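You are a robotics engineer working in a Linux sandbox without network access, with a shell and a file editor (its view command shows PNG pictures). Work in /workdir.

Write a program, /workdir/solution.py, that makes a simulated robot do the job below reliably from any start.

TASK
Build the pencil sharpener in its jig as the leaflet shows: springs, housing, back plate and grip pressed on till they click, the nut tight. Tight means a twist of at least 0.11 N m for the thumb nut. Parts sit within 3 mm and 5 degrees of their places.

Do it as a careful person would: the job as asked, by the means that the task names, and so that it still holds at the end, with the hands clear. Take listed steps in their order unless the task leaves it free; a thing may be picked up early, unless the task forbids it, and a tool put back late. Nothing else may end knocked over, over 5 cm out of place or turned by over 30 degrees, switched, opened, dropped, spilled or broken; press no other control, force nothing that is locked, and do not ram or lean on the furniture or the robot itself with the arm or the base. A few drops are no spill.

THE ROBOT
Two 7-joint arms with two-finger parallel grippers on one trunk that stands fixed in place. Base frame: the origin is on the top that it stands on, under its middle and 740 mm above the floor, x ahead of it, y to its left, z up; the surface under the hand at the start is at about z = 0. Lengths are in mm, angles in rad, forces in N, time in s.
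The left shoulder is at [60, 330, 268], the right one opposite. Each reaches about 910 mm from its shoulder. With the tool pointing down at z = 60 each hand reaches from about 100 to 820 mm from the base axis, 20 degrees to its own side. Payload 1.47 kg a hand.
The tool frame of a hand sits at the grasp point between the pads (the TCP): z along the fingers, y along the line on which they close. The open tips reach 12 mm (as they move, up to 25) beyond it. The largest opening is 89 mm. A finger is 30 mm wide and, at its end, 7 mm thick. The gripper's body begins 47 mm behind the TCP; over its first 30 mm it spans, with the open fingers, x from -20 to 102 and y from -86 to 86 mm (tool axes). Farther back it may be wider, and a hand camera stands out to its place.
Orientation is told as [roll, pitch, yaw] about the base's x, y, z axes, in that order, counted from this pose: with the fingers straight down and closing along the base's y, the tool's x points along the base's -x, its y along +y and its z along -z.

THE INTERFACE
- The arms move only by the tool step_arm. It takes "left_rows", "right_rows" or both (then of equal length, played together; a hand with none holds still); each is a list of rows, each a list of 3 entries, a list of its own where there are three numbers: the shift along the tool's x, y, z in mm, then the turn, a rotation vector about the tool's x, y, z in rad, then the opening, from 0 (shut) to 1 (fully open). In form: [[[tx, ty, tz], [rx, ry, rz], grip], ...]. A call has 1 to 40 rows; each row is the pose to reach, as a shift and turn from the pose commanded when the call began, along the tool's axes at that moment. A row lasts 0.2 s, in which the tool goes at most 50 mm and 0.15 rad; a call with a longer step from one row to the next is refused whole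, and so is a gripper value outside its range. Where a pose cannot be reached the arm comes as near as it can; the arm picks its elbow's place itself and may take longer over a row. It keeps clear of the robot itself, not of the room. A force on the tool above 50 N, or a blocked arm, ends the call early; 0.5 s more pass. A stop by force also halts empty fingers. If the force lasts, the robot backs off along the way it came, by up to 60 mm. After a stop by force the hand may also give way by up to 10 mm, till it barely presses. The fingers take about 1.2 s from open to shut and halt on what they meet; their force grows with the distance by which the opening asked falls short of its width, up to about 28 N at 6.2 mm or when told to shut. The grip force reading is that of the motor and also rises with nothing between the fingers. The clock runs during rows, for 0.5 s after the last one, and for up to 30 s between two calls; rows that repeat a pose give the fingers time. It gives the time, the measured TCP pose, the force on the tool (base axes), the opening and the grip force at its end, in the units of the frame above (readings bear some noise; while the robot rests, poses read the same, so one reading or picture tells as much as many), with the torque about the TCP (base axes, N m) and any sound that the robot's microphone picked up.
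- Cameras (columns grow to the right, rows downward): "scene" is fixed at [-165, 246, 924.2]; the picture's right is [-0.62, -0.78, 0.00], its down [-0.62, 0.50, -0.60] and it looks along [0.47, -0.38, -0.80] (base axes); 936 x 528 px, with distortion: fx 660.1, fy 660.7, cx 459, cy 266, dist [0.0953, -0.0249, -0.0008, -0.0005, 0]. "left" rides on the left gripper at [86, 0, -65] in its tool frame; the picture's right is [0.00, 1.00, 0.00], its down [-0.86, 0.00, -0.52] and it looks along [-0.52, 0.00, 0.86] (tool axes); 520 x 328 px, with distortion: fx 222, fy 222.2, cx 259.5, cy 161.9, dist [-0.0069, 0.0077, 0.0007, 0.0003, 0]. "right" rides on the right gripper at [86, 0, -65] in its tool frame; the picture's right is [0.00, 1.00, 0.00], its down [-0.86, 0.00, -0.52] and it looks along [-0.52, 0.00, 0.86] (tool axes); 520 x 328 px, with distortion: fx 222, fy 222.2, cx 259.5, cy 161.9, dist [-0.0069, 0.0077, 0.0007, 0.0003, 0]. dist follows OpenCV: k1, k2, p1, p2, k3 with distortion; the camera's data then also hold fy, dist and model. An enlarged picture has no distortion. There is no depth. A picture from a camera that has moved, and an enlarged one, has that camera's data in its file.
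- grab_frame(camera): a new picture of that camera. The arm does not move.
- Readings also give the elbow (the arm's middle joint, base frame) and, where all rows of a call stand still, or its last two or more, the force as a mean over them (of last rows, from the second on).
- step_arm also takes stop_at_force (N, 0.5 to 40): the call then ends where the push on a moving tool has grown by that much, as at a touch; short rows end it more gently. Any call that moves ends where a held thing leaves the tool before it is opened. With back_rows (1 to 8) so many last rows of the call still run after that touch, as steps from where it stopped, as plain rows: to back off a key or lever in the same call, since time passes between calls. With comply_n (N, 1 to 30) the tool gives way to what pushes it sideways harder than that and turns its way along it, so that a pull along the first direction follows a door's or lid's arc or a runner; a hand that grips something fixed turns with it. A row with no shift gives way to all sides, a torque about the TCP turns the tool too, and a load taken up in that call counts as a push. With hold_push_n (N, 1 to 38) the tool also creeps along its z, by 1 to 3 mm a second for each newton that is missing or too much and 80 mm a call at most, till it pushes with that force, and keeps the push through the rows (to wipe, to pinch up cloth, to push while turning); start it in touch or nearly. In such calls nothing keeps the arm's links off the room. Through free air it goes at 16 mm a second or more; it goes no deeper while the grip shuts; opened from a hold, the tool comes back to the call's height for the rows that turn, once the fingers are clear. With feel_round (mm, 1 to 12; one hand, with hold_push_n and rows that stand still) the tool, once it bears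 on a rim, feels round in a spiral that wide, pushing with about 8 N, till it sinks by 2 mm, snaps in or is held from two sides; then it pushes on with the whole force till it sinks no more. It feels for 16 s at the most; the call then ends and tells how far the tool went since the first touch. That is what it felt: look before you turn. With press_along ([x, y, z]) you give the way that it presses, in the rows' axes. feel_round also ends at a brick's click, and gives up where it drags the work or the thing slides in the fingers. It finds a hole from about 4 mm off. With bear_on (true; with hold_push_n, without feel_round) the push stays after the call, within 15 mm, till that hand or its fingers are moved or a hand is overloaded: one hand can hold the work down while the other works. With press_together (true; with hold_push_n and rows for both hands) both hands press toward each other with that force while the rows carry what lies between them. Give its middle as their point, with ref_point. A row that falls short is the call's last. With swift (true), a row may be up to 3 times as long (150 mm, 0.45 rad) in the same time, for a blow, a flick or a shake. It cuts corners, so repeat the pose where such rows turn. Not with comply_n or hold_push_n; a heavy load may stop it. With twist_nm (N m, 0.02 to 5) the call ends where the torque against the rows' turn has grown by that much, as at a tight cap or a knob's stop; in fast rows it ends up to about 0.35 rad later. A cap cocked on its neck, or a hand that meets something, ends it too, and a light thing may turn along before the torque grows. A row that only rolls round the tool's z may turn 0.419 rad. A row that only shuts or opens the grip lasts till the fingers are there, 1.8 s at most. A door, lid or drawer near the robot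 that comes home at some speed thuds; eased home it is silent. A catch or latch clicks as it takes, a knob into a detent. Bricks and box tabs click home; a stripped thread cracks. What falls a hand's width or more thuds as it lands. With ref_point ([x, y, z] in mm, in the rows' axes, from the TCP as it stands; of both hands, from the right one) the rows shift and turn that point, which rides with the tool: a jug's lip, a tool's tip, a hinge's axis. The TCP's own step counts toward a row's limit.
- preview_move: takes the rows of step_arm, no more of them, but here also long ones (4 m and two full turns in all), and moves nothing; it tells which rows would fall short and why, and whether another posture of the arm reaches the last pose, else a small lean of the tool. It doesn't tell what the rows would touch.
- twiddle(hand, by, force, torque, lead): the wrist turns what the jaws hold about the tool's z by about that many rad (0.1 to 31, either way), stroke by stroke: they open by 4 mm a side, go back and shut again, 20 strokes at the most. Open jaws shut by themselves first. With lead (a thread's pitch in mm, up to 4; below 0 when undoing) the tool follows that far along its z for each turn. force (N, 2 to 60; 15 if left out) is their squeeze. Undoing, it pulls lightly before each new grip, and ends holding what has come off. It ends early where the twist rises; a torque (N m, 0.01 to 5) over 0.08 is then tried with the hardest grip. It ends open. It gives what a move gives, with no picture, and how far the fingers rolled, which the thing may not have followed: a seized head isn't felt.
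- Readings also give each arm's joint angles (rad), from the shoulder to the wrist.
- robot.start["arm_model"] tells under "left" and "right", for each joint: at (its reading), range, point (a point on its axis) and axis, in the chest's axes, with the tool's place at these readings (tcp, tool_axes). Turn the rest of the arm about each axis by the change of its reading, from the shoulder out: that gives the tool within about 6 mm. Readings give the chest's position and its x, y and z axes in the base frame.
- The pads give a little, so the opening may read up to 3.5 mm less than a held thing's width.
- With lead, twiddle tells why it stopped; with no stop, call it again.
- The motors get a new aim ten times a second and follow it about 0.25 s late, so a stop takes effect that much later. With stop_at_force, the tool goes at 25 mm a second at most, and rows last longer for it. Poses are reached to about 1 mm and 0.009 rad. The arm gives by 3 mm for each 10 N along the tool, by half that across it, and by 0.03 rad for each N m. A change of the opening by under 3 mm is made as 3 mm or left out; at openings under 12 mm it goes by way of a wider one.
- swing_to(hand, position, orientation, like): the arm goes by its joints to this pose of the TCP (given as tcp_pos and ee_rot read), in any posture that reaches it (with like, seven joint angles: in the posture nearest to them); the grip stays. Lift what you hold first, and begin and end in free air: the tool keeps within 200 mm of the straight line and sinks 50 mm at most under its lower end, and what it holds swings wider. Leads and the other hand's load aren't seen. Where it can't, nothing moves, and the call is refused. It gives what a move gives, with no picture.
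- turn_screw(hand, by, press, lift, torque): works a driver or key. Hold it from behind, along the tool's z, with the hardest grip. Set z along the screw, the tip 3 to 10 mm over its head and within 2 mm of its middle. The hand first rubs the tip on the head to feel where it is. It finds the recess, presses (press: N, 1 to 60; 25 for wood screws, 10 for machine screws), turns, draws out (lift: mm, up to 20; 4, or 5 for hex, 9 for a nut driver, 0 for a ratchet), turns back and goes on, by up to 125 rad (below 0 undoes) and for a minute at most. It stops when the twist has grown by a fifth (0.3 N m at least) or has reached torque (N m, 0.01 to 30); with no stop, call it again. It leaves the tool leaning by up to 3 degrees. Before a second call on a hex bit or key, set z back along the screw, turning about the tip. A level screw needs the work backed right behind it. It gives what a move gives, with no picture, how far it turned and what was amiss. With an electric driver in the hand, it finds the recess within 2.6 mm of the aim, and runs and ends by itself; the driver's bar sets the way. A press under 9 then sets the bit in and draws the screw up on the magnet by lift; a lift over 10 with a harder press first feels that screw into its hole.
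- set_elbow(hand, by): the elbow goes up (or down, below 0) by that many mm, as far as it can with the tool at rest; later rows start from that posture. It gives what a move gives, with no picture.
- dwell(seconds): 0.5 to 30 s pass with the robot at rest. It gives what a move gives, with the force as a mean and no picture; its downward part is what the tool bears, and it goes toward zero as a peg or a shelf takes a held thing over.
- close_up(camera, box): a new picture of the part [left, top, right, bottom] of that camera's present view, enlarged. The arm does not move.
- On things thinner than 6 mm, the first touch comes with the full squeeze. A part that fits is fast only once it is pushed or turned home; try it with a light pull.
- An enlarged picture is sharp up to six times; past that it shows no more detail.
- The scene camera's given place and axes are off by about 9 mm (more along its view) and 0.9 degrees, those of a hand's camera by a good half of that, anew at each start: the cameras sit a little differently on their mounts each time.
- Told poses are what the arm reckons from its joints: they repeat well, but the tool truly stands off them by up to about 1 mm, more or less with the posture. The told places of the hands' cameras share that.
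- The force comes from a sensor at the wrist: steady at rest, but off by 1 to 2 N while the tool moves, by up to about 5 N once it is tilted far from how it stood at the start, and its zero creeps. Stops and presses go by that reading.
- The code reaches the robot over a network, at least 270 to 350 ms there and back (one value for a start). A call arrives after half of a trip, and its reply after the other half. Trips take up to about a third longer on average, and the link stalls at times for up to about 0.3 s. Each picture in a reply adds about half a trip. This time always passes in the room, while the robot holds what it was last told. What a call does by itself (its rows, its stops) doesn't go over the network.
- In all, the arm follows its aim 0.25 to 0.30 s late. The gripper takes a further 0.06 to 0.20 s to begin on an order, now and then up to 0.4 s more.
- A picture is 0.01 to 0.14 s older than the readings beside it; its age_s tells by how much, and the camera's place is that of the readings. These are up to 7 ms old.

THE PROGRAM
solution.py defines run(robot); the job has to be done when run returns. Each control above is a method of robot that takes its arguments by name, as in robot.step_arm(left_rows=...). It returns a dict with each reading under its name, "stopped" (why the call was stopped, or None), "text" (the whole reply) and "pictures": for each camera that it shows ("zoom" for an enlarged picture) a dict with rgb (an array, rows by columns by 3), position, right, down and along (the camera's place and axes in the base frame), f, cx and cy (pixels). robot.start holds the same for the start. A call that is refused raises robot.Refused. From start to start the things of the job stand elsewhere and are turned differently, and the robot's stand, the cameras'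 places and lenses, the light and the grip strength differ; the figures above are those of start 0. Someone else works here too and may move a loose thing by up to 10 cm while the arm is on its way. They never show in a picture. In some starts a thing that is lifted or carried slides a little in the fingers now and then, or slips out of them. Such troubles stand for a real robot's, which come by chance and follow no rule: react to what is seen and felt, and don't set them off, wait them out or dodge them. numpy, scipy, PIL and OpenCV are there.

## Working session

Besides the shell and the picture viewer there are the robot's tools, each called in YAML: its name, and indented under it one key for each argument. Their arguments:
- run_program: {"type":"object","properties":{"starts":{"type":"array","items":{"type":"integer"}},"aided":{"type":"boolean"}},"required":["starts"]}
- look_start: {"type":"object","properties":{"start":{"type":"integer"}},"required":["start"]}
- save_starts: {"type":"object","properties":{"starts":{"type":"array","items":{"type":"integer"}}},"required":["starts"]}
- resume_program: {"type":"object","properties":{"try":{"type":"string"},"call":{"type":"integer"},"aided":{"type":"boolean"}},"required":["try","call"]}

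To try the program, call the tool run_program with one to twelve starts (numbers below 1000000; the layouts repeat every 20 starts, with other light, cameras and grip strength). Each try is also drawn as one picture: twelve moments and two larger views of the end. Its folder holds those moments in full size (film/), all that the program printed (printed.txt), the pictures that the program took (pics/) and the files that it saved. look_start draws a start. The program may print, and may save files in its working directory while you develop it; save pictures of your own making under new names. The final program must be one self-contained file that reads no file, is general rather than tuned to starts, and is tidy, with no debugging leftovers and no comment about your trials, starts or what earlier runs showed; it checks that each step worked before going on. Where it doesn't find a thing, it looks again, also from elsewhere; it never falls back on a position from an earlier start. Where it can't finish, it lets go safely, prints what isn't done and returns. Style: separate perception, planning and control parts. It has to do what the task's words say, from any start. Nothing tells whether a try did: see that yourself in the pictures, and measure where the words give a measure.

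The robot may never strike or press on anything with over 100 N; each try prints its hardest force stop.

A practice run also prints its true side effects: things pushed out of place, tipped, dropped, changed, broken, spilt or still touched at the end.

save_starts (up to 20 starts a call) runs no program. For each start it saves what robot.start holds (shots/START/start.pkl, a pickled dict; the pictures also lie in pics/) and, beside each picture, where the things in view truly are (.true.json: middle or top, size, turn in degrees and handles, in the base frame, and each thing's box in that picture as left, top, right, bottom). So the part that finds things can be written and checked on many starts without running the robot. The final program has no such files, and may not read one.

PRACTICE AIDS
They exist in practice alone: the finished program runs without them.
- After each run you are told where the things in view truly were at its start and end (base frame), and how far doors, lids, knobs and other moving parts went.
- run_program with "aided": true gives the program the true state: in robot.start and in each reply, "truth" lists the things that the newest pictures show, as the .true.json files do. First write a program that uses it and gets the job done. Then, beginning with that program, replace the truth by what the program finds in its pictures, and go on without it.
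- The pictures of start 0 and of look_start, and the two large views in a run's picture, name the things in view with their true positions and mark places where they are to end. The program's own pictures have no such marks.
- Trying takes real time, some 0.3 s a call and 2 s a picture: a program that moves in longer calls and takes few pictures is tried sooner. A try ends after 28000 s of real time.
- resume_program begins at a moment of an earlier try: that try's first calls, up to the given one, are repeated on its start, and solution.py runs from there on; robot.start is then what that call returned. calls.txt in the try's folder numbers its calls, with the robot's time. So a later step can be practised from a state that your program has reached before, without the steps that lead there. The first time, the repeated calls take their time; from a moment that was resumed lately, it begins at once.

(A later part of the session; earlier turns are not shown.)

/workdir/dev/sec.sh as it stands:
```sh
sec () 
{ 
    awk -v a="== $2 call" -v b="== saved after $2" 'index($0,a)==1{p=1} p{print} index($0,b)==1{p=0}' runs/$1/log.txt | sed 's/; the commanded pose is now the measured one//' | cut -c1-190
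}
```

```bash
cd /workdir; cat src/15_parts.py; cat dev/d_log.py
```

```text
BODY = (-82, 30, -29, 29)
BODY_CORNERS = (4.4, 13.5)
RODS = [(16.5, 16.5), (-16.5, -16.5)]
POSTS = [(-16.5, 16.5), (16.5, -16.5)]
ROLLER_ORBIT, CRANK_LENGTH = 10.5, 46.0


def jig_shape():
    shape = Shape(1.2)
    shape.box(-96, 54, -45, 45, 0, 10, "dark", corners=(4, 4), bevel=0.9)
    shape.box(-85.5, -29.5, -34, 34, 10, 22.5, "grey")
    shape.guide(-29.5, -23.5, -20, 20, 10, 15.5, "grey", 1.0, 1.5)
    for side in (1, -1):
        shape.box(-38, -14, side * 45, side * 67, 0, 3, "dark")
        shape.guide(6, 22, side * 23.5, side * 35.5, 10, 22.5, "grey", 1.0, 1.5)
        shape.guide(23.5, 29.5, side * 16, side * 22, 10, 15.5, "grey", 1.0, 1.5)
        for x0, x1, y0, y1 in ((-78, -66, 29.5, 35.5), (6, 18, 29.5, 35.5), (-88.5, -82.5, 12, 24), (30.5, 34.5, 16, 22)):
            shape.guide(x0, x1, side * y0, side * y1, 10, 28, "brass", 1.0, 2.0)
    return shape


def block_shape():
    shape = Shape(1.5)
    shape.box(-100, 100, -25, 25, 0, 12, "wood", corners=(4.4, 4.4), bevel=0.5)
    return shape


def chuck_shape():
    shape = Shape(1.0)
    shape.box(-23, 23, -23, 23, 0, 12, "brass", corners=(7.5, 7.5), bevel=0.7, holes=[circle(0, 0, 5.5)])
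    shape.arc(0, 0, 11.5, 5.5, side=-1)
    for side, (x, y) in zip((1, -1), RODS):
        shape.pin(x, y, 2.5, 12, 46, "steel", 1.5)
        shape.box(23, 40, side * 5, side * 13, 0, 10, "cream", bevel=1, weight=0.5)
    return shape


def front_plate_shape():
    shape = Shape(1.0)
    window, bores = (-75.5, -32.5, -23.5, 23.5), [(0, 0, 4.55)] + [(x, y, 3.1) for x, y in RODS]
    shape.box(*BODY, 0, 8, "teal", BODY_CORNERS, [rectangle(*window)] + [circle(*bore) for bore in bores], bevel=0.5)
    for z in (0, 8):
        shape.rim(*window, z, side=-1)
        for x, y, r in bores:
            shape.arc(x, y, z, r, side=-1)
    shape.cylinder(0, 0, 11, 8, 12.5, "teal", bore=8.4)
    for x, y in POSTS:
        shape.cylinder(x, y, 4, 8, 48, "teal")
        shape.pin(x, y, 2, 48, 58, "teal", 1.2)
    for lip in ((-21, 9, 24, 25.6), (-21, 9, -25.6, -24), (25, 26.6, -9, 9), (-78.6, -77, -9, 9)):
        shape.box(*lip, 8, 12, "teal", bevel=0.6, weight=0.4)
    return shape


def spring_shape():
    shape = Shape(0.5)
    shape.cylinder(0, 0, 5, 0.6, 20, "steel", weight=0.4, foot=1)
    shape.cylinder(0, 0, 5, 20, 29, "black")
    return shape


def drawer_shape():
    shape = Shape(1.0)
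    shape.solid(rectangle(-21, 21, -23, 23), 0, 54, "clear", clear=True)
    for z, inset, weight in ((2, 0, 1.0), (52, 0, 0.7), (54, 1, 0.7)):
        shape.rim(inset - 21, 21 - inset, inset - 23, 23 - inset, z, weight=weight)
    shape.uprights(-21, 21, -23, 23, 2, 52, weight=0.6)
    for side in (1, -1):
        shape.line((21, side * 20, 3), (21, side * 20, 51), (1, 0, 0))
        shape.line((side * 20, -22, 0), (side * 20, 22, 0), (side, 0, 0))
    shape.solid(rectangle(12.1, 16.3, -19.8, 19.8), 54, 54.1, "red")
    shape.rim(12.1, 16.3, -19.8, 19.8, 54.1, weight=2)
    return shape


def sleeve_shape(radius, height, bore, colour):
    shape = Shape(0.5)
    shape.cylinder(0, 0, radius, 0, height, colour, bore=bore, bevel=0.4)
    return shape


def spindle_shape():
    shape = Shape(0.5)
    shape.cylinder(0, 0, 3.5, 2, 10, "steel")
    shape.cylinder(0, 0, 8, 10, 15, "steel")
    shape.box(6.5, 14.8, -4.5, 4.5, 10.5, 14.3, "steel")
    shape.pin(ROLLER_ORBIT, 0, 2, 14.3, 40, "steel", 1.2)
    shape.cylinder(0, 0, 4, 15, 65, "steel")
    shape.box(-2.8, 2.8, -2.8, 2.8, 65, 71, "steel", weight=2, foot=1)
    shape.pin(0, 0, 2.5, 72, 84, "steel", 1.5, taper=1)
    return shape


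def roller_shape():
    shape = Shape(0.5)
    shape.cylinder(0, 0, 6, 0, 22, "steel", weight=0.4)
    shape.solid(circle(0, 0, 5), 22, 28, "brass", [circle(0, 0, 2.3)])
    shape.arc(0, 0, 28, 2.3, side=-1, weight=3)
    return shape


def ring_gear_shape():
    shape = Shape(0.8)
    shape.solid(circle(0, 0, 21), 0, 8, "cream", [circle(0, 0, 15.5)])
    shape.flanks(0, 0, 21, 0, 8)
    for z, weight in ((0, 0.5), (8, 1.0)):
        shape.arc(0, 0, z, 21, weight=weight)
    for x, y in POSTS:
        shape.cylinder(x, y, 4.7, 0, 8, "cream", bore=2.4, weight=2)
    return shape


def housing_shape():
    shape = Shape(1.5)
    inside, corners = (-79, 27, -26, 26), (1.4, 10.5)
    shape.box(*BODY, 0, 52, "red", BODY_CORNERS, [rectangle(*inside, corners)])
    for z in (0, 52):
        shape.rim(*inside, z, corners, side=-1)
    return shape


def back_plate_shape():
    shape = Shape(1.2)
    shape.box(*BODY, 3, 11, "teal", BODY_CORNERS, [circle(0, 0, 4.6)], bevel=0.6)
    shape.arc(0, 0, 11, 4.6, side=-1, weight=2)
    return shape


def crank_shape():
    shape = Shape(0.6)
    taper = np.arcsin((9 - 6) / CRANK_LENGTH)
    ends = [(0, 9, -np.pi / 2 - taper, np.pi + 2 * taper), (-CRANK_LENGTH, 6, np.pi / 2 + taper, np.pi - 2 * taper)]
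    outline = [(x + r * np.cos(a), r * np.sin(a)) for x, r, start, sweep in ends for a in start + np.linspace(0, sweep, 12)]
    shape.solid(np.array(outline), 0, 8, "steel", [rectangle(-3.2, 3.2, -3.2, 3.2)])
    for z in (0, 8):
        for x, r, start, sweep in ends:
            shape.arc(x, 0, z, r, start, sweep)
        shape.line((*outline[11], z), (*outline[12], z), (0, 1, 0.5))
        shape.line((*outline[23], z), (*outline[0], z), (0, -1, 0.5))
    for x, r, _, _ in ends:
        shape.flanks(x, 0, r, 0, 8)
    shape.rim(-3.2, 3.2, -3.2, 3.2, 8, side=-1, weight=2.5)
    shape.pin(-CRANK_LENGTH, 0, 2.5, 8, 24, "steel", 1.5)
    return shape


def grip_shape():
    shape = Shape(0.5)
    shape.cylinder(0, 0, 7.6, 0, 16.7, "cream", foot=1)
    for r, high in ((8.6, 20), (6.5, 25)):
        shape.solid(circle(0, 0, r), 19, high, "cream")
        shape.arc(0, 0, high, r)
    return shape


def nut_shape():
    shape = Shape(0.6)
    shape.cylinder(0, 0, 12, 4, 13, "brass", weight=0.5)
    shape.arc(0, 0, 13, 2.8, side=-1, weight=3)
    return shape


def leaflet_shape():
    """A white sheet on a board that leans back towards x."""
    shape = Shape(4.0)
    foot, top, half = np.array([-97.5, 0, 5]), np.array([52, 0, 263]), np.array([0, 210, 0])
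    for side, end in ((-1, foot), (1, top)):
        shape.line(foot + side * half, top + side * half, (0, side, 0))
        shape.line(end - half, end + half, side * unit(top - foot))
    stairs = np.linspace(foot, top, 21)
    for (x0, _, z0), (x1, _, z1) in zip(stairs, stairs[1:]):
        shape.solid(rectangle(x0, x1 + 4, -210, 210), z0 - 5, z1, "white", clear=True)
    return shape


def arm_base_shape():
    shape = Shape(2.0)
    shape.solid(circle(0, 0, 63), 0, 10, "white")
    for low, high in ((0, 30), (30, 60), (60, 100), (100, 150), (150, 210)):
        shape.solid(circle(0, 0, 47), low, high, "white")
    shape.solid(circle(0, 0, 60), 210, 320, "white")
    return shape


def trunk_shape():
    shape = Shape(2.0)
    for low, high in ((0, 20), (20, 60)):
        shape.solid(circle(0, 0, 50), low, high, "dark")
    shape.solid(rectangle(-50, 75, -25, 25), 85, 118, "dark")
    shape.solid(circle(-75, 0, 36), 85, 125, "dark")
    for low in range(120, 720, 40):
        shape.solid(circle(-0.3 * (low - 100), 0, 25), low, low + 40, "dark")
    return shape


FULL_OPENING = 88.8
PAD_HALF_WIDTH = 16.0
TOOL_AXES = np.array([-1.0, 1.0, -1.0])


def finger_reach(opening):
    """How far the tips lie beyond the TCP; the fingers swing on links."""
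    return float(np.sqrt(55 ** 2 - (opening / 2 - 8.93) ** 2) - 30.04)


def finger_boxes(opening):
    """The fingers as boxes (x0, x1, y0, y1, z0) in the hand's frame."""
    tip, gap = -finger_reach(opening), opening / 2
    finger = [(-16, 16, gap, gap + 7, tip), (-8, 8, gap + 7, gap + 14, tip + 8), (-18, 18, gap, gap + 30, tip + 41),
              (-20, 20, gap, gap + 42, tip + 55), (-9, 9, gap, gap + 52, tip + 61)]
    return finger + [(x0, x1, -y1, -y0, z) for x0, x1, y0, y1, z in finger]


def hand_boxes(opening):
    body = [(-24, 24, -53, 53, 48), (-38, 38, -53, 53, 75), (0, 64, -22, 22, 80), (-48, 48, -48, 48, 130)]
    return finger_boxes(opening) + body + [(-104, 0, -40, 40, 67), (-122, 0, -40, 40, 84)]


def fingers_shape(opening):
    """What the fingers hide from the hand's own camera."""
    shape = Shape()
    for x0, x1, y0, y1, z in finger_boxes(opening):
        shape.solid(rectangle(x0, x1, y0, y1), z, 80, "black")
    return shape


@dataclass
class Grasp:
    """Where the fingers take a part: a spot on it, the height of the tips, its width there and the hand's heading.

    aside puts the spot that far towards the camera's edge of the pads.  The hand leans about the lower corners of its tips.
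    gape is how much wider than the part the fingers are opened.  All this is told in the part's frame, or in one set in it.
    """
    x: float
    y: float
    tip: float
    width: float
    yaw: float
    aside: float = 0.0
    lean: float = 0.0
    gape: float = 12.0
    frame: np.ndarray = field(default_factory=flat)

    @property
    def hand(self):
        """The hand's pose in the part's frame."""
        edge = np.copysign(PAD_HALF_WIDTH, self.lean)
        corner = flat(self.x, self.y, self.tip, self.yaw) @ flat(self.aside - edge) @ leaning(self.lean)
        return self.frame @ corner @ flat(edge, 0, finger_reach(self.width))

    @property
    def opening(self):
        return min(self.width + self.gape, FULL_OPENING)


def grasps(x, y, tip, width, yaw=np.pi, ways=2, aside=0.0):
    return [Grasp(x, y, tip, width, yaw + i * 2 * np.pi / ways, aside) for i in range(ways)]


@dataclass(eq=False)
class Part:
    """A thing on the table, and for the sharpener's parts how it is taken and fitted.

    turns: in how many ways it looks the same when turned.  seat: its place in the jig's frame.
    halts: the heights above the seat at which it is lined up, each with the part that it has to meet.
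    grasps: how it is held to be fitted, best first.  handles: how else it may be held to be moved.
    rest: the height above the seat at which it comes to a stop, or is let go if the fingers have no room lower down.
    peek: how far the hand stands back along its x at a halt, so that the part doesn't hide what it has to meet.
    touch: the force at which its last descent is stopped.
    sure: the score from which on a search counts as having found it.
    """
    name: str
    shape: Shape
    turns: int = 1
    seat: np.ndarray = None
    halts: list = ()
    grasps: list = ()
    handles: list = ()
    rest: float = 0.0
    slides_home: bool = False
    clicks: bool = False
    peek: float = 0.0
    touch: float = 5.0
    sure: float = 0.55

    @property
    def tilts(self):
        """How it may come to rest and be taken again: upright, on its side or on its head."""
        return (0, np.pi / 2, np.pi) if self.turns == ROUND else (0,)

    @property
    def waist(self):
        """The height at which it is taken when it has fallen over: near the top of its widest stretch."""
        return max(self.shape.prisms, key=lambda prism: (prism.corner_max[0], prism.high)).high - 5

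    def stance(self, held):
        """How it is set down by a hand that holds it so and has no heading: as near to upright as the hand can lean."""
        leans = [wrap(side * tilt - lean_of(held)) * (abs(held[1, 2]) < 0.7) for tilt in self.tilts for side in (1, -1)]
        return self.shape.on_table(leaning(next((lean for lean in leans if -1.2 < lean < 0.7), leans[0])) @ held)


CRANK_SAG = 0.16
TRUNK, ARM_BASE = trunk_shape(), arm_base_shape()
JIG = Part("jig", jig_shape(), seat=flat(), sure=0.22)
BLOCK = Part("pegged block", block_shape())
LEAFLET = Part("leaflet", leaflet_shape())
CHUCK = Part("chuck", chuck_shape(), 1, flat(0, 0, 10), [(21, JIG)], grasps(-11.75, 0, 3, 46),
             grasps(*RODS[0], 20, 5, ways=12) + grasps(*RODS[1], 20, 5, ways=12))
FRONT = Part("front plate", front_plate_shape(), 1, flat(0, 0, 22.5), [(38, JIG)], grasps(-20, 0, 2, 58),
             grasps(*POSTS[0], 28, 8, ways=12) + grasps(*POSTS[1], 28, 8, ways=12))
SPRINGS = [Part(f"spring {i + 1}", spring_shape(), ROUND, flat(x, y, 30.5), [(30, CHUCK)], grasps(0, 0, 20, 10, 0.75 * np.pi),
                rest=2.2, clicks=True) for i, (x, y) in enumerate(RODS)]
BUSH = Part("bush", sleeve_shape(8, 14, 4.05, "brass"), ROUND, flat(0, 0, 30.5), [(48, FRONT), (8, FRONT)],
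            grasps(0, 0, 8, 16, 1.25 * np.pi, aside=12.7), grasps(0, 0, 2, 16, ways=1), rest=1.5, slides_home=True, touch=1.5)
DRAWER = Part("drawer", drawer_shape(), 1, flat(-54, 0, 22.5), [(16, FRONT)], grasps(0, 0, 32, 46),
              grasps(0, 0, 32, 42, np.pi / 2), sure=0.42)
SPINDLE = Part("spindle", spindle_shape(), 1, flat(0, 0, 34.5, np.pi), [(14, BUSH)], grasps(0, 0, 46, 8, 0))
ROLLER = Part("roller", roller_shape(), ROUND, flat(-ROLLER_ORBIT, 0, 49.5), [(29, SPINDLE)], grasps(0, 0, 20, 12),
              rest=13, slides_home=True, peek=3)
RING = Part("ring gear", ring_gear_shape(), 2, flat(0, 0, 70.5), [(14, FRONT)], grasps(0, 0, 2, 42, 0.75 * np.pi),
            [Grasp(0, 0, 1.5, 42, 0.75 * np.pi + turn) for turn in (0, -0.3, 0.3, -0.55, 0.55)] + [Grasp(0, 0, 1.5, 56, np.pi / 4)])
HOUSING = Part("housing", housing_shape(), 1, flat(0, 0, 30.5), [(56, FRONT), (8, FRONT)], grasps(-26, 0, 36, 58),
               grasps(-80.5, 0, 36, 3, np.pi / 2) + grasps(28.5, 0, 36, 3, np.pi / 2), rest=1.4, clicks=True)
BACK = Part("back plate", back_plate_shape(), 1, flat(0, 0, 79.5), [(41, SPINDLE), (7, HOUSING)], grasps(-22, 0, 4.5, 58),
            rest=0.7, clicks=True)
COLLAR = Part("collar", sleeve_shape(9, 8, 4.85, "black"), ROUND, flat(0, 0, 90.5), [(32, SPINDLE)], grasps(0, 0, 2, 18, ways=4),
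              grasps(0, 0, 0.6, 18, ways=1), peek=8)
CRANK = Part("crank", crank_shape(), 1, flat(0, 0, 99.5), [(23, SPINDLE)], grasps(-8, 0, 2, 18),
             grasps(-CRANK_LENGTH, 0, 10, 5, ways=24), peek=8)
NUT = Part("thumb nut", nut_shape(), ROUND, flat(0, 0, 107.5), [(15, SPINDLE)], grasps(0, 0, 5, 24, ways=4),
           grasps(0, 0, 0.8, 24, ways=1), rest=5, peek=12, touch=3)
GRIP = Part("grip", grip_shape(), ROUND, flat(-CRANK_LENGTH, 0, 107.5), [(20, CRANK)], grasps(0, 0, 10, 17, ways=4),
            rest=0.9, clicks=True, peek=6, sure=0.38)
STEPS = [CHUCK, FRONT, *SPRINGS, BUSH, DRAWER, SPINDLE, ROLLER, RING, HOUSING, BACK, COLLAR, CRANK, NUT, GRIP]
PEGS = {SPINDLE: flat(-70, 0, 2), ROLLER: flat(-15, 0, 12), SPRINGS[0]: flat(30, 0, 12), SPRINGS[1]: flat(75, 0, 12)}
TURNING = [SPINDLE, ROLLER, CRANK, NUT, GRIP]




import pickle,time,os,glob,re,traceback
cv2.setNumThreads(1)
np.set_printoptions(suppress=True,linewidth=200,precision=2)
ALL=[JIG,BLOCK,LEAFLET]+STEPS; BY={p.name:p for p in ALL}
LOG=open('log.txt','w',buffering=1); T0=time.time(); G={}
def log(*a): print(*a,file=LOG)
def pv(p):
    v=to_vector(p); return '[%.1f %.1f %.1f|%.3f %.3f %.3f]'%tuple(v)
TN={'drawer':'clear drawer','roller':'fluted roller','grip':'crank grip','spring 1':'feed spring','spring 2':'feed spring'}
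class Count:
    def __init__(s,r,n,start): s.r=r; s.n=n; s.start=start; s.Refused=r.Refused; s.truth=[]; s.t=r.start['time_s']; s.pics=0
    def __getattr__(s,k):
        def f(**a):
            s.n+=1
            try: rep=getattr(s.r,k)(**a)
            except s.r.Refused as e: log('   #',s.n,k,'REFUSED',str(e)[:300]); raise
            s.t=rep.get('time_s',s.t); s.truth=rep.get('truth',[]); s.pics+=k=='close_up'
            if k=='preview_move' and 'every row is in reach' not in rep['text']: log('   #',s.n,'preview',rep['text'][:260].replace('\n',' '))
            if rep.get('stopped') or rep.get('heard'): log('   #',s.n,k,re.sub('stopped in .*the force on the tool changed by as much.*','touch',str(rep.get('stopped')))[:200],rep.get('heard') or '',rep.get('right_tcp_pos'),'t',s.t)
            return rep
        return f
def wstate(W): return dict(poses={p.name:v for p,v in W.poses.items()},last_seen={p.name:v for p,v in W.last_seen.items()},pegged=[p.name for p in W.pegged],fitted=[p.name for p in W.fitted],table=W.table)
def wload(W,S):
    W.poses={BY[n]:v for n,v in S['poses'].items()}; W.last_seen={BY[n]:v for n,v in S['last_seen'].items()}; W.pegged=[BY[n] for n in S['pegged']]; W.fitted=[BY[n] for n in S['fitted']]; W.table=S['table']
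def vpack(v): return dict(png=cv2.imencode('.png',v.rgb)[1],f=v.focal,cx=v.centre[0],cy=v.centre[1],hand=v.hand,opening=v.opening,mount=inverse(v.hand)@v.pose)
FITS=[]
_refine=refine
def refine(*a,**k):
    f=_refine(*a,**k); FITS.append((f,a[2])); return f
def tru(part,pose):
    n=TN.get(part.name,part.name); T=[t for t in G['r'].truth if t['name']==n]
    if not T: return ''
    c=(part.shape.corners.min(0)+part.shape.corners.max(0))/2; c=apply(pose,c); t=min(T,key=lambda t:np.linalg.norm(t['centre']-c))
    return 'truth%s yaw %s tilt %s'%((t['centre']-c).round(1),t['yaw'],t.get('tilt'))
def watch(name):
    fn=getattr(World,name)
    def w(W,*a):
        S=wstate(W); FITS.clear(); r=fn(W,*a); part=a[0] if isinstance(a[0],Part) else JIG if name=='locate_jig' else CRANK
        V=[x for x in a if isinstance(x,list) and x and isinstance(x[0],View)][0]; G['k']=G.get('k',0)+1
        if FITS:
            f,p0=FITS[0] if name=='seated' else max(FITS,key=lambda x:x[0].score); d=pv(inverse(p0)@f.pose)
            if name=='locate_fitted' and part is SPINDLE: f=Fit(W.poses[part],f.score)
            if name=='locate_held': d='(firm %.2f loose %.2f) '%(FITS[0][0].score,max(x[0].score for x in FITS[1:]))+('SLID ' if r[1] else '')+pv(r[0].pose@a[1].hand); f=Fit(V[0].hand@r[0].pose,r[0].score)
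            if name in('locate_fitted','locate_crank','seated'): d+=' seat '+pv(inverse(W.frame@part.seat)@f.pose)
            if name!='spot' or part in W.poses: log('  %03d'%G['k'],name,part.name,'%.2f'%f.score,d if name!='spot' else pv(W.poses[part]),r if isinstance(r,(bool,np.bool_)) else '',tru(part,f.pose) if name not in('spot','locate_jig') else '')
            if name!='spot': pickle.dump(dict(name=name,part=part.name,S=S,views=[vpack(v) for v in V],pose=f.pose,start=p0,held=a[2] if name=='locate_held' else None,grasp=a[1].__dict__ if name=='locate_held' else None,extra=[x[1] for x in a[-1]] if name in('locate_jig','locate_fitted') else None,truth=G['r'].truth),open('m/%03d.pkl'%G['k'],'wb'))
        return r
    setattr(World,name,w)
for n in('locate','locate_jig','locate_fitted','seated','locate_crank','locate_held'): watch(n)
def after(cls,name,say):
    fn=getattr(cls,name)
    def w(s,*a,**k):
        r=fn(s,*a,**k); log('  ',name,say(s,r,*a)); return r
    setattr(cls,name,w)
after(Job,'approach',lambda s,r,p:f"{r.arm.side} {'fit' if r.to_fit else 'FETCH'} {polar(r.arm.base,s.arm.aim)} w{r.grasp.width} aside{r.grasp.aside} lean{r.grasp.lean} c{r.cost:.1f} t{G['r'].t}")
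after(Job,'grasp',lambda s,r,p:f"w {s.arm.load_width} now {s.arm.opening} F{s.arm.read('ft_force')}")
after(Job,'feel_down',lambda s,r,t,g,e:f"{pv(inverse(s.load.hand_for(t))@s.builder.pose)} F{s.builder.read('ft_force')} w{s.builder.opening}")
after(Job,'line_up',lambda s,r,h,b:f"{h} {pv(inverse(s.load.hand_for(shifted(r,dz=h)))@s.builder.pose)}")
after(Job,'calibrate',lambda s,r,a:f"{a.side} {pv(inverse(a.told_mount)@a.mount)} jig {pv(s.world.frame)}")
after(Job,'survey',lambda s,r,*a:f"missing {[p.name for p in a[0] if p not in s.world.poses]} t{G['r'].t}")
def _sf(s,r,p,V,place=None):
    G['k']=G.get('k',0)+1; pickle.dump(dict(name='seek_fallen',part=p.name,S=wstate(s),views=[vpack(v) for v in V],pose=r.pose,place=place,truth=G['r'].truth),open('m/%03d.pkl'%G['k'],'wb'))
    return f"{G['k']:03d} {p.name} {r.score:.2f} at {r.pose[:3,3]} tilt {tilt_of(r.pose):.2f} views {len(V)} {tru(p,r.pose)}"
after(World,'seek_fallen',_sf)
after(World,'seek',lambda s,r,p,V:f"{p.name} {r.score:.2f} {r.pose[:2,3]}")
after(Job,'set_down',lambda s,r:f"{polar(s.arm.base,s.arm.aim)}")
after(Arm,'press',lambda s,r:f"{r} z{s.pose[2,3]:.1f}")
after(Arm,'roll',lambda s,r,a:f"{a:.2f} z{s.pose[2,3]:.1f} w{s.opening}")
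after(Arm,'twiddle',lambda s,r,*a:f"{s.reading['text'].split('fingers rolled')[-1][:90]!r}")
_persist=Job.persist
def persist(s,name,step):
    r=G['r']; log('==',name,'call',r.n,'t',r.t,'real',round(time.time()-T0),'cpu',round(time.process_time()),'pics',r.pics)
    _persist(s,name,step)
    if G['aided'] and name.split()[0] in('run','tighten','turn'):
        r.close_up(camera='right',box=[100,20,420,222]); log('   truth',[(t['name'],t['centre'],t['yaw'],t.get('tilt')) for t in r.truth if t['name'] in('crank','spindle','thumb nut')],'jig yaw',round(np.degrees(yaw_of(s.world.frame)),1))
    r.dwell(seconds=.5)
    S=dict(W=wstate(s.world),n=r.n,start=r.start,left=len(s.todo)-1,arm=s.arm.side,arms={a.side:{k:getattr(a,k) for k in('reading','aim','grip','mount','calibrated')} for a in(s.builder,s.helper)})
    pickle.dump(S,open('st_%.1f.pkl'%r.t,'wb')); log('== saved after',name,'call',r.n)
Job.persist=persist
_print=print
def print(*a,**k):
    if 'file' not in k: log('!!',*a,'call',G['r'].n); _print(str(*a)[:140])
    else: _print(*a,**k)
def run(robot):
    os.makedirs('m',exist_ok=True); t=robot.start['time_s']; S=None; G['aided']='truth' in robot.start
    if t>0:
        for f in sorted(glob.glob('/workdir/runs/*/st_%.1f.pkl'%t)):
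            C=pickle.load(open(f,'rb'))
            if np.allclose(C['arms']['right']['aim'][:3,3],robot.start['right_tcp_pos'],atol=4): S=C
    r=G['r']=Count(robot,S['n'] if S else 0,S['start'] if S else robot.start); job=Job(r)
    if S:
        wload(job.world,S['W']); job.planner.choose_parking(job.builder); job.todo=job.todo[-S['left']:]
        for a in(job.builder,job.helper):
            a.__dict__.update(S['arms'][a.side])
            if a.side==S['arm']: job.arm=a
    if 'hook' in globals(): hook(job)
    try:
        job.run(); print('The sharpener is built.')
    except Stuck as reason:
        job.let_go(); print(f'Stopped: {reason}')
    except Exception:
        log(traceback.format_exc()); raise
    log('== end call',r.n,'t',r.t,'real',round(time.time()-T0),'cpu',round(time.process_time()),'pics',r.pics)
```

```bash
cd /workdir; ls runs | tail -8; . dev/sec.sh; sec 044_start103 "fit the front" | cut -c1-220 | head -70
```

```text
043_start18
043_start4
044_start101
044_start102
044_start103
044_start106
044_start112
044_start113
```

```bash
cd /workdir; . dev/sec.sh; sec 044_start102 "fit the chuck" | cut -c1-200 | head -30;  sec 044_start102 "fit the crank" | cut -c1-200 | head -50
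```

```text
== fit the chuck call 56 t 103.8 real 125 cpu 23 pics 25
   approach right FETCH [185.66   1.25  95.98   0.13  -0.  ] w5 aside0 lean0 c0.7 t114.8
  001 locate chuck 0.55 [0.2 -1.3 -0.2|0.000 0.000 -0.005] True truth[-0.4  0.5 -0.2] yaw -72.0 tilt 0
!! Setback in 'fit the chuck': the fingers met something beside the chuck. call 64
   seek chuck 0.66 [ 130.28 -133.85]
   seek_fallen 002 chuck 0.67 at [ 130.28 -133.76   -0.22] tilt 0.01 views 6 truth[-0.4  0.3  0.2] yaw -72.0 tilt 0
   approach right FETCH [230.99   1.21  95.59   0.15  -0.01] w5 aside0 lean0 c0.7 t173.9
  003 locate chuck 0.73 [-0.8 -0.4 -0.1|-0.000 0.000 0.001] True truth[0.2 0.9 0.3] yaw -72.0 tilt 0
  004 locate chuck 0.65 [0.1 0.2 0.1|-0.000 0.000 0.001] True truth[0.2 0.7 0.2] yaw -72.0 tilt 0
  005 locate_held chuck 0.59 (firm 0.59 loose 0.59) [-0.0 -0.1 0.2|0.009 -0.005 -0.019]  truth[0.4 0.8 0.1] yaw -71.0 tilt 0
  006 locate_held chuck 0.55 (firm 0.55 loose 0.57) [-0.0 -0.0 0.2|0.008 -0.006 -0.018]  truth[0.7 1.1 0.2] yaw -71.0 tilt 0
   grasp w 4.8 now 4.8 F[ 0.  0. -1.]
  007 locate_held chuck 0.56 (firm 0.56 loose 0.57) [-0.0 -0.0 0.2|0.008 -0.006 -0.018]  truth[0.7 1.1 0.2] yaw -71.0 tilt 0
   # 105 step_arm touch  [225.2, -30.8, 44.1] t 198.3
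   set_down [340.71   1.07  79.1    0.3   -0.  ]
   approach right fit [309.8    1.09  94.53  -0.79  -0.  ] w46 aside0.0 lean0.0 c0.2 t210.8
  008 locate chuck 0.60 [-0.1 0.4 -0.3|0.000 -0.000 0.028] True truth[ 0.5  0.6 -0.1] yaw -71.0 tilt 0
  009 locate chuck 0.69 [0.1 -0.0 -0.0|0.000 -0.000 0.000] True truth[ 0.3  0.6 -0.1] yaw -71.0 tilt 0
  010 locate_held chuck 0.71 (firm 0.71 loose 0.72) [-0.4 -0.1 0.0|0.009 -0.001 0.003]  truth[ 0.2  0.5 -0.2] yaw -71.0 tilt 0
  011 locate_held chuck 0.73 (firm 0.73 loose 0.73) [-0.4 -0.2 -0.0|0.009 -0.000 0.004]  truth[ 0.4  0.7 -0.6] yaw -71.0 tilt 0
   grasp w 46.0 now 46.0 F[-0.2 -0.2 -0.9]
  012 locate_held chuck 0.69 (firm 0.69 loose 0.69) [-0.5 -0.2 0.0|0.008 0.000 0.002]  truth[-0.4 -0.4 -0.6] yaw -91.0 tilt 0
  013 locate_held chuck 0.70 (firm 0.70 loose 0.70) [-0.7 -0.2 0.1|0.007 0.001 -0.001]  truth[-0.1  0.1  0.1] yaw -91.0 tilt 0
  014 locate_jig jig 0.67 [0.1 -0.1 -0.1|0.000 -0.000 0.001]  
   line_up 21 [0.1 -0.2 -0.5|0.002 0.000 0.001]
   # 132 step_arm touch  [282.9, -170.3, 36.2] t 239.0
   feel_down [0.4 0.0 -0.1|0.002 0.002 0.001] F[-0.4 -0.1  0.2] w46.0
  015 locate_fitted chuck 0.63 [-0.3 0.3 -0.0|0.000 -0.000 -0.004] seat [-0.6 0.2 -0.0|0.000 -0.000 -0.002]  truth[ 0.3  0.1 -0.3] yaw -90.0 tilt 0
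  016 seated chuck 0.63 [-0.3 0.3 -0.0|0.000 -0.000 -0.004] seat [-0.6 0.2 -0.0|0.000 -0.000 -0.002] True truth[ 0.3  0.1 -0.3] yaw -90.0 tilt 0
== saved after fit the chuck call 136
== fit the crank call 573 t 917.7 real 1178 cpu 109 pics 163
   approach right FETCH [118.25  -0.92  77.97  -0.3    0.3 ] w18 aside12 lean0.3 c1.0 t930.3
  159 locate crank 0.71 [-0.2 -0.3 -0.2|-0.000 0.000 0.001] True truth[ 0.6 -0.7 -0.2] yaw -70.0 tilt 0
  160 locate crank 0.74 [-0.6 0.0 -0.1|0.000 0.000 -0.000] True truth[ 0.4 -0.1 -0.1] yaw -70.0 tilt 0
  161 locate_held crank 0.75 (firm 0.75 loose 0.75) [-0.7 0.0 0.0|-0.002 0.003 -0.002]  truth[ 0.2 -0.1 -0.3] yaw -70.0 tilt 0
  162 locate_held crank 0.65 (firm 0.65 loose 0.65) [-0.6 0.0 -0.1|-0.001 0.003 -0.003]  truth[-0.4 -0.1 -0.2] yaw -70.0 tilt 0
   grasp w 18.1 now 18.1 F[-0.1 -0.4 -1.1]
  163 locate_held crank 0.64 (firm 0.64 loose 0.64) [-0.6 -0.0 -0.1|-0.001 0.003 -0.003]  truth[-0.4 -0.1 -0.2] yaw -70.0 tilt 0
   # 595 step_arm touch  [425.9, -402.1, 31.0] t 958.1
   set_down [372.59  -0.19  66.    -1.02   0.3 ]
   approach right fit [375.23  -0.21  74.36   2.13  -0.  ] w18 aside0.0 lean0.0 c0.5 t973.3
  164 locate crank 0.68 [0.2 0.0 -0.1|-0.000 -0.000 0.002] True truth[ 0.1 -0.2 -0.3] yaw -70.0 tilt 0
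  165 locate crank 0.76 [-0.4 0.2 -0.1|-0.000 -0.000 -0.001] True truth[ 0.2  0.2 -0.1] yaw -70.0 tilt 0
  166 locate_held crank 0.69 (firm 0.69 loose 0.71) [0.9 -0.2 -0.4|0.005 -0.008 0.003]  truth[0.2 0.7 0. ] yaw -70.0 tilt 0
  167 locate_held crank 0.65 (firm 0.65 loose 0.65) [1.3 -0.1 -0.3|0.005 -0.002 -0.001]  truth[-0.3  1.  -0.2] yaw -70.0 tilt 0
   grasp w 18.1 now 18.1 F[-0.3 -0.7 -0.8]
  168 locate_held crank 0.65 (firm 0.65 loose 0.66) [-1.9 -0.1 -0.7|0.006 0.024 0.002]  truth[ 1.   0.6 -0.1] yaw -175.0 tilt 2
  169 locate_held crank 0.68 (firm 0.30 loose 0.68) SLID [-3.8 -0.2 -1.1|0.007 0.044 0.002]  truth[0.9 0.2 0.7] yaw -175.0 tilt 3
  170 locate_held crank 0.62 (firm 0.29 loose 0.62) SLID [-3.7 -0.2 -1.3|0.005 0.046 0.001]  truth[0.9 0.2 0.9] yaw -175.0 tilt 3
!! Setback in 'fit the crank': the crank has slid in the fingers. call 619
  171 locate_held crank 0.66 (firm 0.66 loose 0.66) [-3.6 -0.1 -1.2|0.006 0.044 0.001]  truth[1.2 0.1 0.2] yaw -175.0 tilt 3
   # 628 step_arm touch  [331.8, -13.6, 28.1] t 1018.6
   set_down [417.14   0.86  63.1    0.01   0.04]
   approach right fit [420.42   0.86  74.36   0.01  -0.  ] w18 aside0.0 lean0.0 c0.0 t1030.0
  172 locate crank 0.73 [0.7 0.1 -0.1|0.000 -0.000 -0.001] True truth[ 0.3  0.6 -0.3] yaw -130.0 tilt 0
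  173 locate crank 0.77 [0.0 -0.1 -0.0|0.000 0.000 -0.001] True truth[ 0.3  0.6 -0.3] yaw -130.0 tilt 0
  174 locate_held crank 0.71 (firm 0.71 loose 0.72) [0.1 -0.1 -0.3|0.008 -0.003 0.010]  truth[ 0.7  0.7 -0.1] yaw -129.0 tilt 0
  175 locate_held crank 0.57 (firm 0.57 loose 0.58) [0.0 -0.3 -0.2|0.010 -0.002 0.016]  truth[ 0.7  1.  -0.3] yaw -129.0 tilt 0
   grasp w 18.1 now 18.1 F[ 0.1 -0.6 -1. ]
  176 locate_held crank 0.64 (firm 0.64 loose 0.65) [0.0 -0.2 -0.3|0.010 -0.001 0.014]  truth[ 0.6  0.6 -0.3] yaw -175.0 tilt 0
  177 locate_held crank 0.74 (firm 0.74 loose 0.74) [0.0 -0.2 -0.3|0.009 -0.000 0.013]  truth[ 0.5  0.1 -0. ] yaw -175.0 tilt 0
  178 locate_jig jig 0.66 [0.3 0.2 0.2|-0.000 0.000 0.001]  
  179 locate_fitted spindle 0.71 [-0.1 0.0 0.0|0.004 0.001 -0.228] seat [0.6 -0.4 0.0|-0.001 0.004 0.105]  truth[ 0.2 -0.3 -0.3] yaw -173.0 tilt 0
   line_up 23 [0.6 0.2 -0.5|-0.000 0.004 0.003]
   # 655 step_arm touch  [287.3, -169.7, 127.2] t 1058.0
   feel_down [-0.2 -0.4 -0.4|-0.000 0.004 0.003] F[-0.4 -1.   0. ] w18.1
  180 seated crank 0.85 [-0.9 -0.1 0.1|0.009 -0.011 -0.004] seat [-1.5 0.5 -0.0|0.019 -0.170 0.105] True truth[ 0.6 -0.4  0.5] yaw -174.0 tilt 10
== saved after fit the crank call 659
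```

```bash
cd /workdir; grep -n "==\|!!" runs/044_start103/log.txt | cut -c1-200 | head -60; grep -n -B8 -A3 "fell short" runs/044_start103/log.txt | cut -c1-230 | head -90
```

```text
1:== find the jig call 0 t 0.0 real 0 cpu 0 pics 0
6:== saved after find the jig call 43
7:== find the parts call 43 t 75.1 real 87 cpu 11 pics 19
23:== saved after find the parts call 69
24:== fit the chuck call 69 t 124.1 real 161 cpu 29 pics 37
39:== saved after fit the chuck call 100
40:== fit the front plate call 100 t 171.4 real 225 cpu 33 pics 45
48:!! Setback in 'fit the front plate': a move of the right arm ended early: the arm fell short. call 115
50:!! Setback in 'fit the front plate': a move of the right arm ended early: the arm fell short. call 117
52:!! Setback in 'fit the front plate': a move of the right arm ended early: the arm fell short. call 119
54:!! Setback in 'fit the front plate': a move of the right arm ended early: the arm fell short. call 121
72:== saved after fit the front plate call 161
73:== fit the spring 1 call 161 t 283.6 real 382 cpu 49 pics 62
92:== saved after fit the spring 1 call 193
93:== fit the spring 2 call 193 t 334.5 real 449 cpu 52 pics 71
111:== saved after fit the spring 2 call 226
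112:== fit the bush call 226 t 387.7 real 529 cpu 55 pics 80
134:!! Setback in 'fit the bush': a move of the right arm ended early: the arm fell short. call 279
149:== saved after fit the bush call 299
150:== fit the drawer call 299 t 491.4 real 669 cpu 62 pics 96
166:== saved after fit the drawer call 327
167:== fit the spindle call 327 t 533.9 real 724 cpu 67 pics 104
183:== saved after fit the spindle call 356
184:== fit the roller call 356 t 580.0 real 782 cpu 71 pics 113
201:== saved after fit the roller call 387
202:== fit the ring gear call 387 t 627.7 real 853 cpu 75 pics 123
213:!! Setback in 'fit the ring gear': the pictures of the jig don't agree. call 431
216:!! Setback in 'fit the ring gear': the pictures of the jig don't agree. call 464
219:!! Setback in 'fit the ring gear': the pictures of the jig don't agree. call 497
222:!! Setback in 'fit the ring gear': the pictures of the jig don't agree. call 530
225:!! Setback in 'fit the ring gear': the pictures of the jig don't agree. call 563
228:!! Setback in 'fit the ring gear': the pictures of the jig don't agree. call 596
231:!! Setback in 'fit the ring gear': the pictures of the jig don't agree. call 629
234:!! Setback in 'fit the ring gear': the pictures of the jig don't agree. call 662
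237:!! Setback in 'fit the ring gear': the pictures of the jig don't agree. call 695
240:!! Setback in 'fit the ring gear': the pictures of the jig don't agree. call 728
241:!! Stopped: can't fit the ring gear call 731
242:== end call 731 t 1221.8 real 1453 cpu 135 pics 237
40-== fit the front plate call 100 t 171.4 real 225 cpu 33 pics 45
41-   approach right FETCH [732.33   0.9  110.25   1.96   0.15] w8 aside8 lean0.15 c1.6 t183.7
42-  010 locate front plate 0.75 [-0.0 0.6 -0.2|-0.000 -0.000 -0.003] True truth[ 0.3  0.7 -0.2] yaw -137.0 tilt 0
43-  011 locate front plate 0.78 [0.0 -0.1 -0.3|-0.000 -0.000 -0.000] True truth[0.4 0.8 0. ] yaw -137.0 tilt 0
44-  012 locate_held front plate 0.76 (firm 0.76 loose 0.76) [-0.1 -0.1 -0.3|-0.000 0.003 0.004]  truth[ 0.4  0.6 -0. ] yaw -137.0 tilt 0
45-  013 locate_held front plate 0.77 (firm 0.77 loose 0.77) [-0.1 -0.1 -0.4|-0.000 0.004 0.004]  truth[0.2 0.4 0.3] yaw -137.0 tilt 0
46-   grasp w 7.9 now 7.9 F[ 0.   0.3 -0.7]
47-  014 locate_held front plate 0.76 (firm 0.76 loose 0.76) [-0.1 -0.2 -0.4|0.000 0.004 0.004]  truth[0.2 0.5 0.2] yaw -137.0 tilt 0
48:!! Setback in 'fit the front plate': a move of the right arm ended early: the arm fell short. call 115
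49-  015 locate_held front plate 0.77 (firm 0.77 loose 0.77) [-0.1 -0.1 -0.4|-0.000 0.003 0.004]  truth[0.7 0.5 0.5] yaw -137.0 tilt 0
50:!! Setback in 'fit the front plate': a move of the right arm ended early: the arm fell short. call 117
51-  016 locate_held front plate 0.77 (firm 0.77 loose 0.77) [-0.1 -0.1 -0.4|0.000 0.003 0.004]  truth[0.  0.4 0.3] yaw -137.0 tilt 0
52:!! Setback in 'fit the front plate': a move of the right arm ended early: the arm fell short. call 119
53-  017 locate_held front plate 0.77 (firm 0.77 loose 0.77) [-0.1 -0.1 -0.4|-0.001 0.004 0.004]  truth[-0.  -0.6 -0.7] yaw -136.0 tilt 0
54:!! Setback in 'fit the front plate': a move of the right arm ended early: the arm fell short. call 121
55-  018 locate_held front plate 0.77 (firm 0.77 loose 0.77) [-0.1 -0.1 -0.4|-0.000 0.003 0.004]  truth[0.1 0.3 1. ] yaw -136.0 tilt 1
56-   # 129 step_arm touch  [233.2, -177.0, 55.1] t 227.8
57-   set_down [230.63   0.72  90.1    1.34   0.15]
--
126-   # 261 step_arm touch  [225.4, 263.1, 30.8] t 433.1
127-   set_down [615.22   1.3   65.8   -1.44   0.32]
128-   approach right fit [609.97   1.31  64.11  -1.07  -0.  ] w16 aside12.7 lean0.0 c0.3 t445.4
129-  055 locate bush 0.83 [-0.1 0.0 -0.0|-0.000 0.000 0.000] True truth[ 0.7  0.2 -0.3] yaw -143.0 tilt 0
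130-  056 locate bush 0.82 [0.4 0.1 -0.0|-0.000 0.000 0.000] True truth[ 0.3  0.2 -0.3] yaw -143.0 tilt 0
131-  057 locate_held bush 0.79 (firm 0.79 loose 0.80) [-0.5 -0.0 0.3|0.001 -0.009 0.003]  truth[ 0.2  0.2 -0.2] yaw -143.0 tilt 0
132-  058 locate_held bush 0.77 (firm 0.77 loose 0.79) [-0.5 -0.0 0.3|0.001 -0.011 0.003]  truth[-0.4 -0.  -0.5] yaw -143.0 tilt 0
133-   grasp w 14.8 now 14.8 F[-0.1  0.7 -0.8]
134:!! Setback in 'fit the bush': a move of the right arm ended early: the arm fell short. call 279
135-  059 locate_held bush 0.77 (firm 0.77 loose 0.82) [-0.4 -0.0 0.2|0.000 -0.007 0.003]  truth[ 0.4 -0.1  0.1] yaw -157.0 tilt 0
136-  060 locate_held bush 0.72 (firm 0.63 loose 0.72) SLID [1.9 -0.0 -1.7|-0.001 0.043 0.003]  truth[1.  0.3 1.8] yaw -157.0 tilt 0
137-  061 locate_held bush 0.59 (firm 0.59 loose 0.67) [-0.6 -0.1 0.2|0.000 -0.012 0.003]  truth[-0.1  0.2  0.6] yaw -157.0 tilt 0
```

```bash
cd /workdir; ls runs/044_start103 | head -30; sed -n 108,126p runs/044_start103/calls.txt | cut -c1-260; sed -n 274,282p runs/044_start103/calls.txt | cut -c1-260
```

```text
calls.txt
film
film.png
log.txt
m
pics
printed.txt
solution.py
st_124.1.pkl
st_171.4.pkl
st_283.6.pkl
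st_334.5.pkl
st_387.7.pkl
st_491.4.pkl
st_533.9.pkl
st_580.0.pkl
st_627.7.pkl
st_75.1.pkl
108 187.7 s step_arm
109 188.1 s close_up
110 190.1 s step_arm
111 190.5 s close_up
112 194.2 s step_arm
113 194.5 s close_up
114 196.0 s close_up
115 198.9 s step_arm
116 199.2 s close_up
117 202.3 s step_arm
118 202.7 s close_up
119 205.7 s step_arm
120 206.0 s close_up
121 208.7 s step_arm
122 209.2 s close_up
123 213.0 s step_arm
124 214.4 s swing_to
125 219.2 s step_arm
126 220.9 s swing_to
274 457.6 s swing_to
275 459.9 s step_arm
276 461.5 s step_arm
277 462.7 s swing_to
278 466.2 s step_arm
279 467.4 s swing_to
280 467.7 s close_up
281 470.1 s step_arm
282 470.4 s close_up
```

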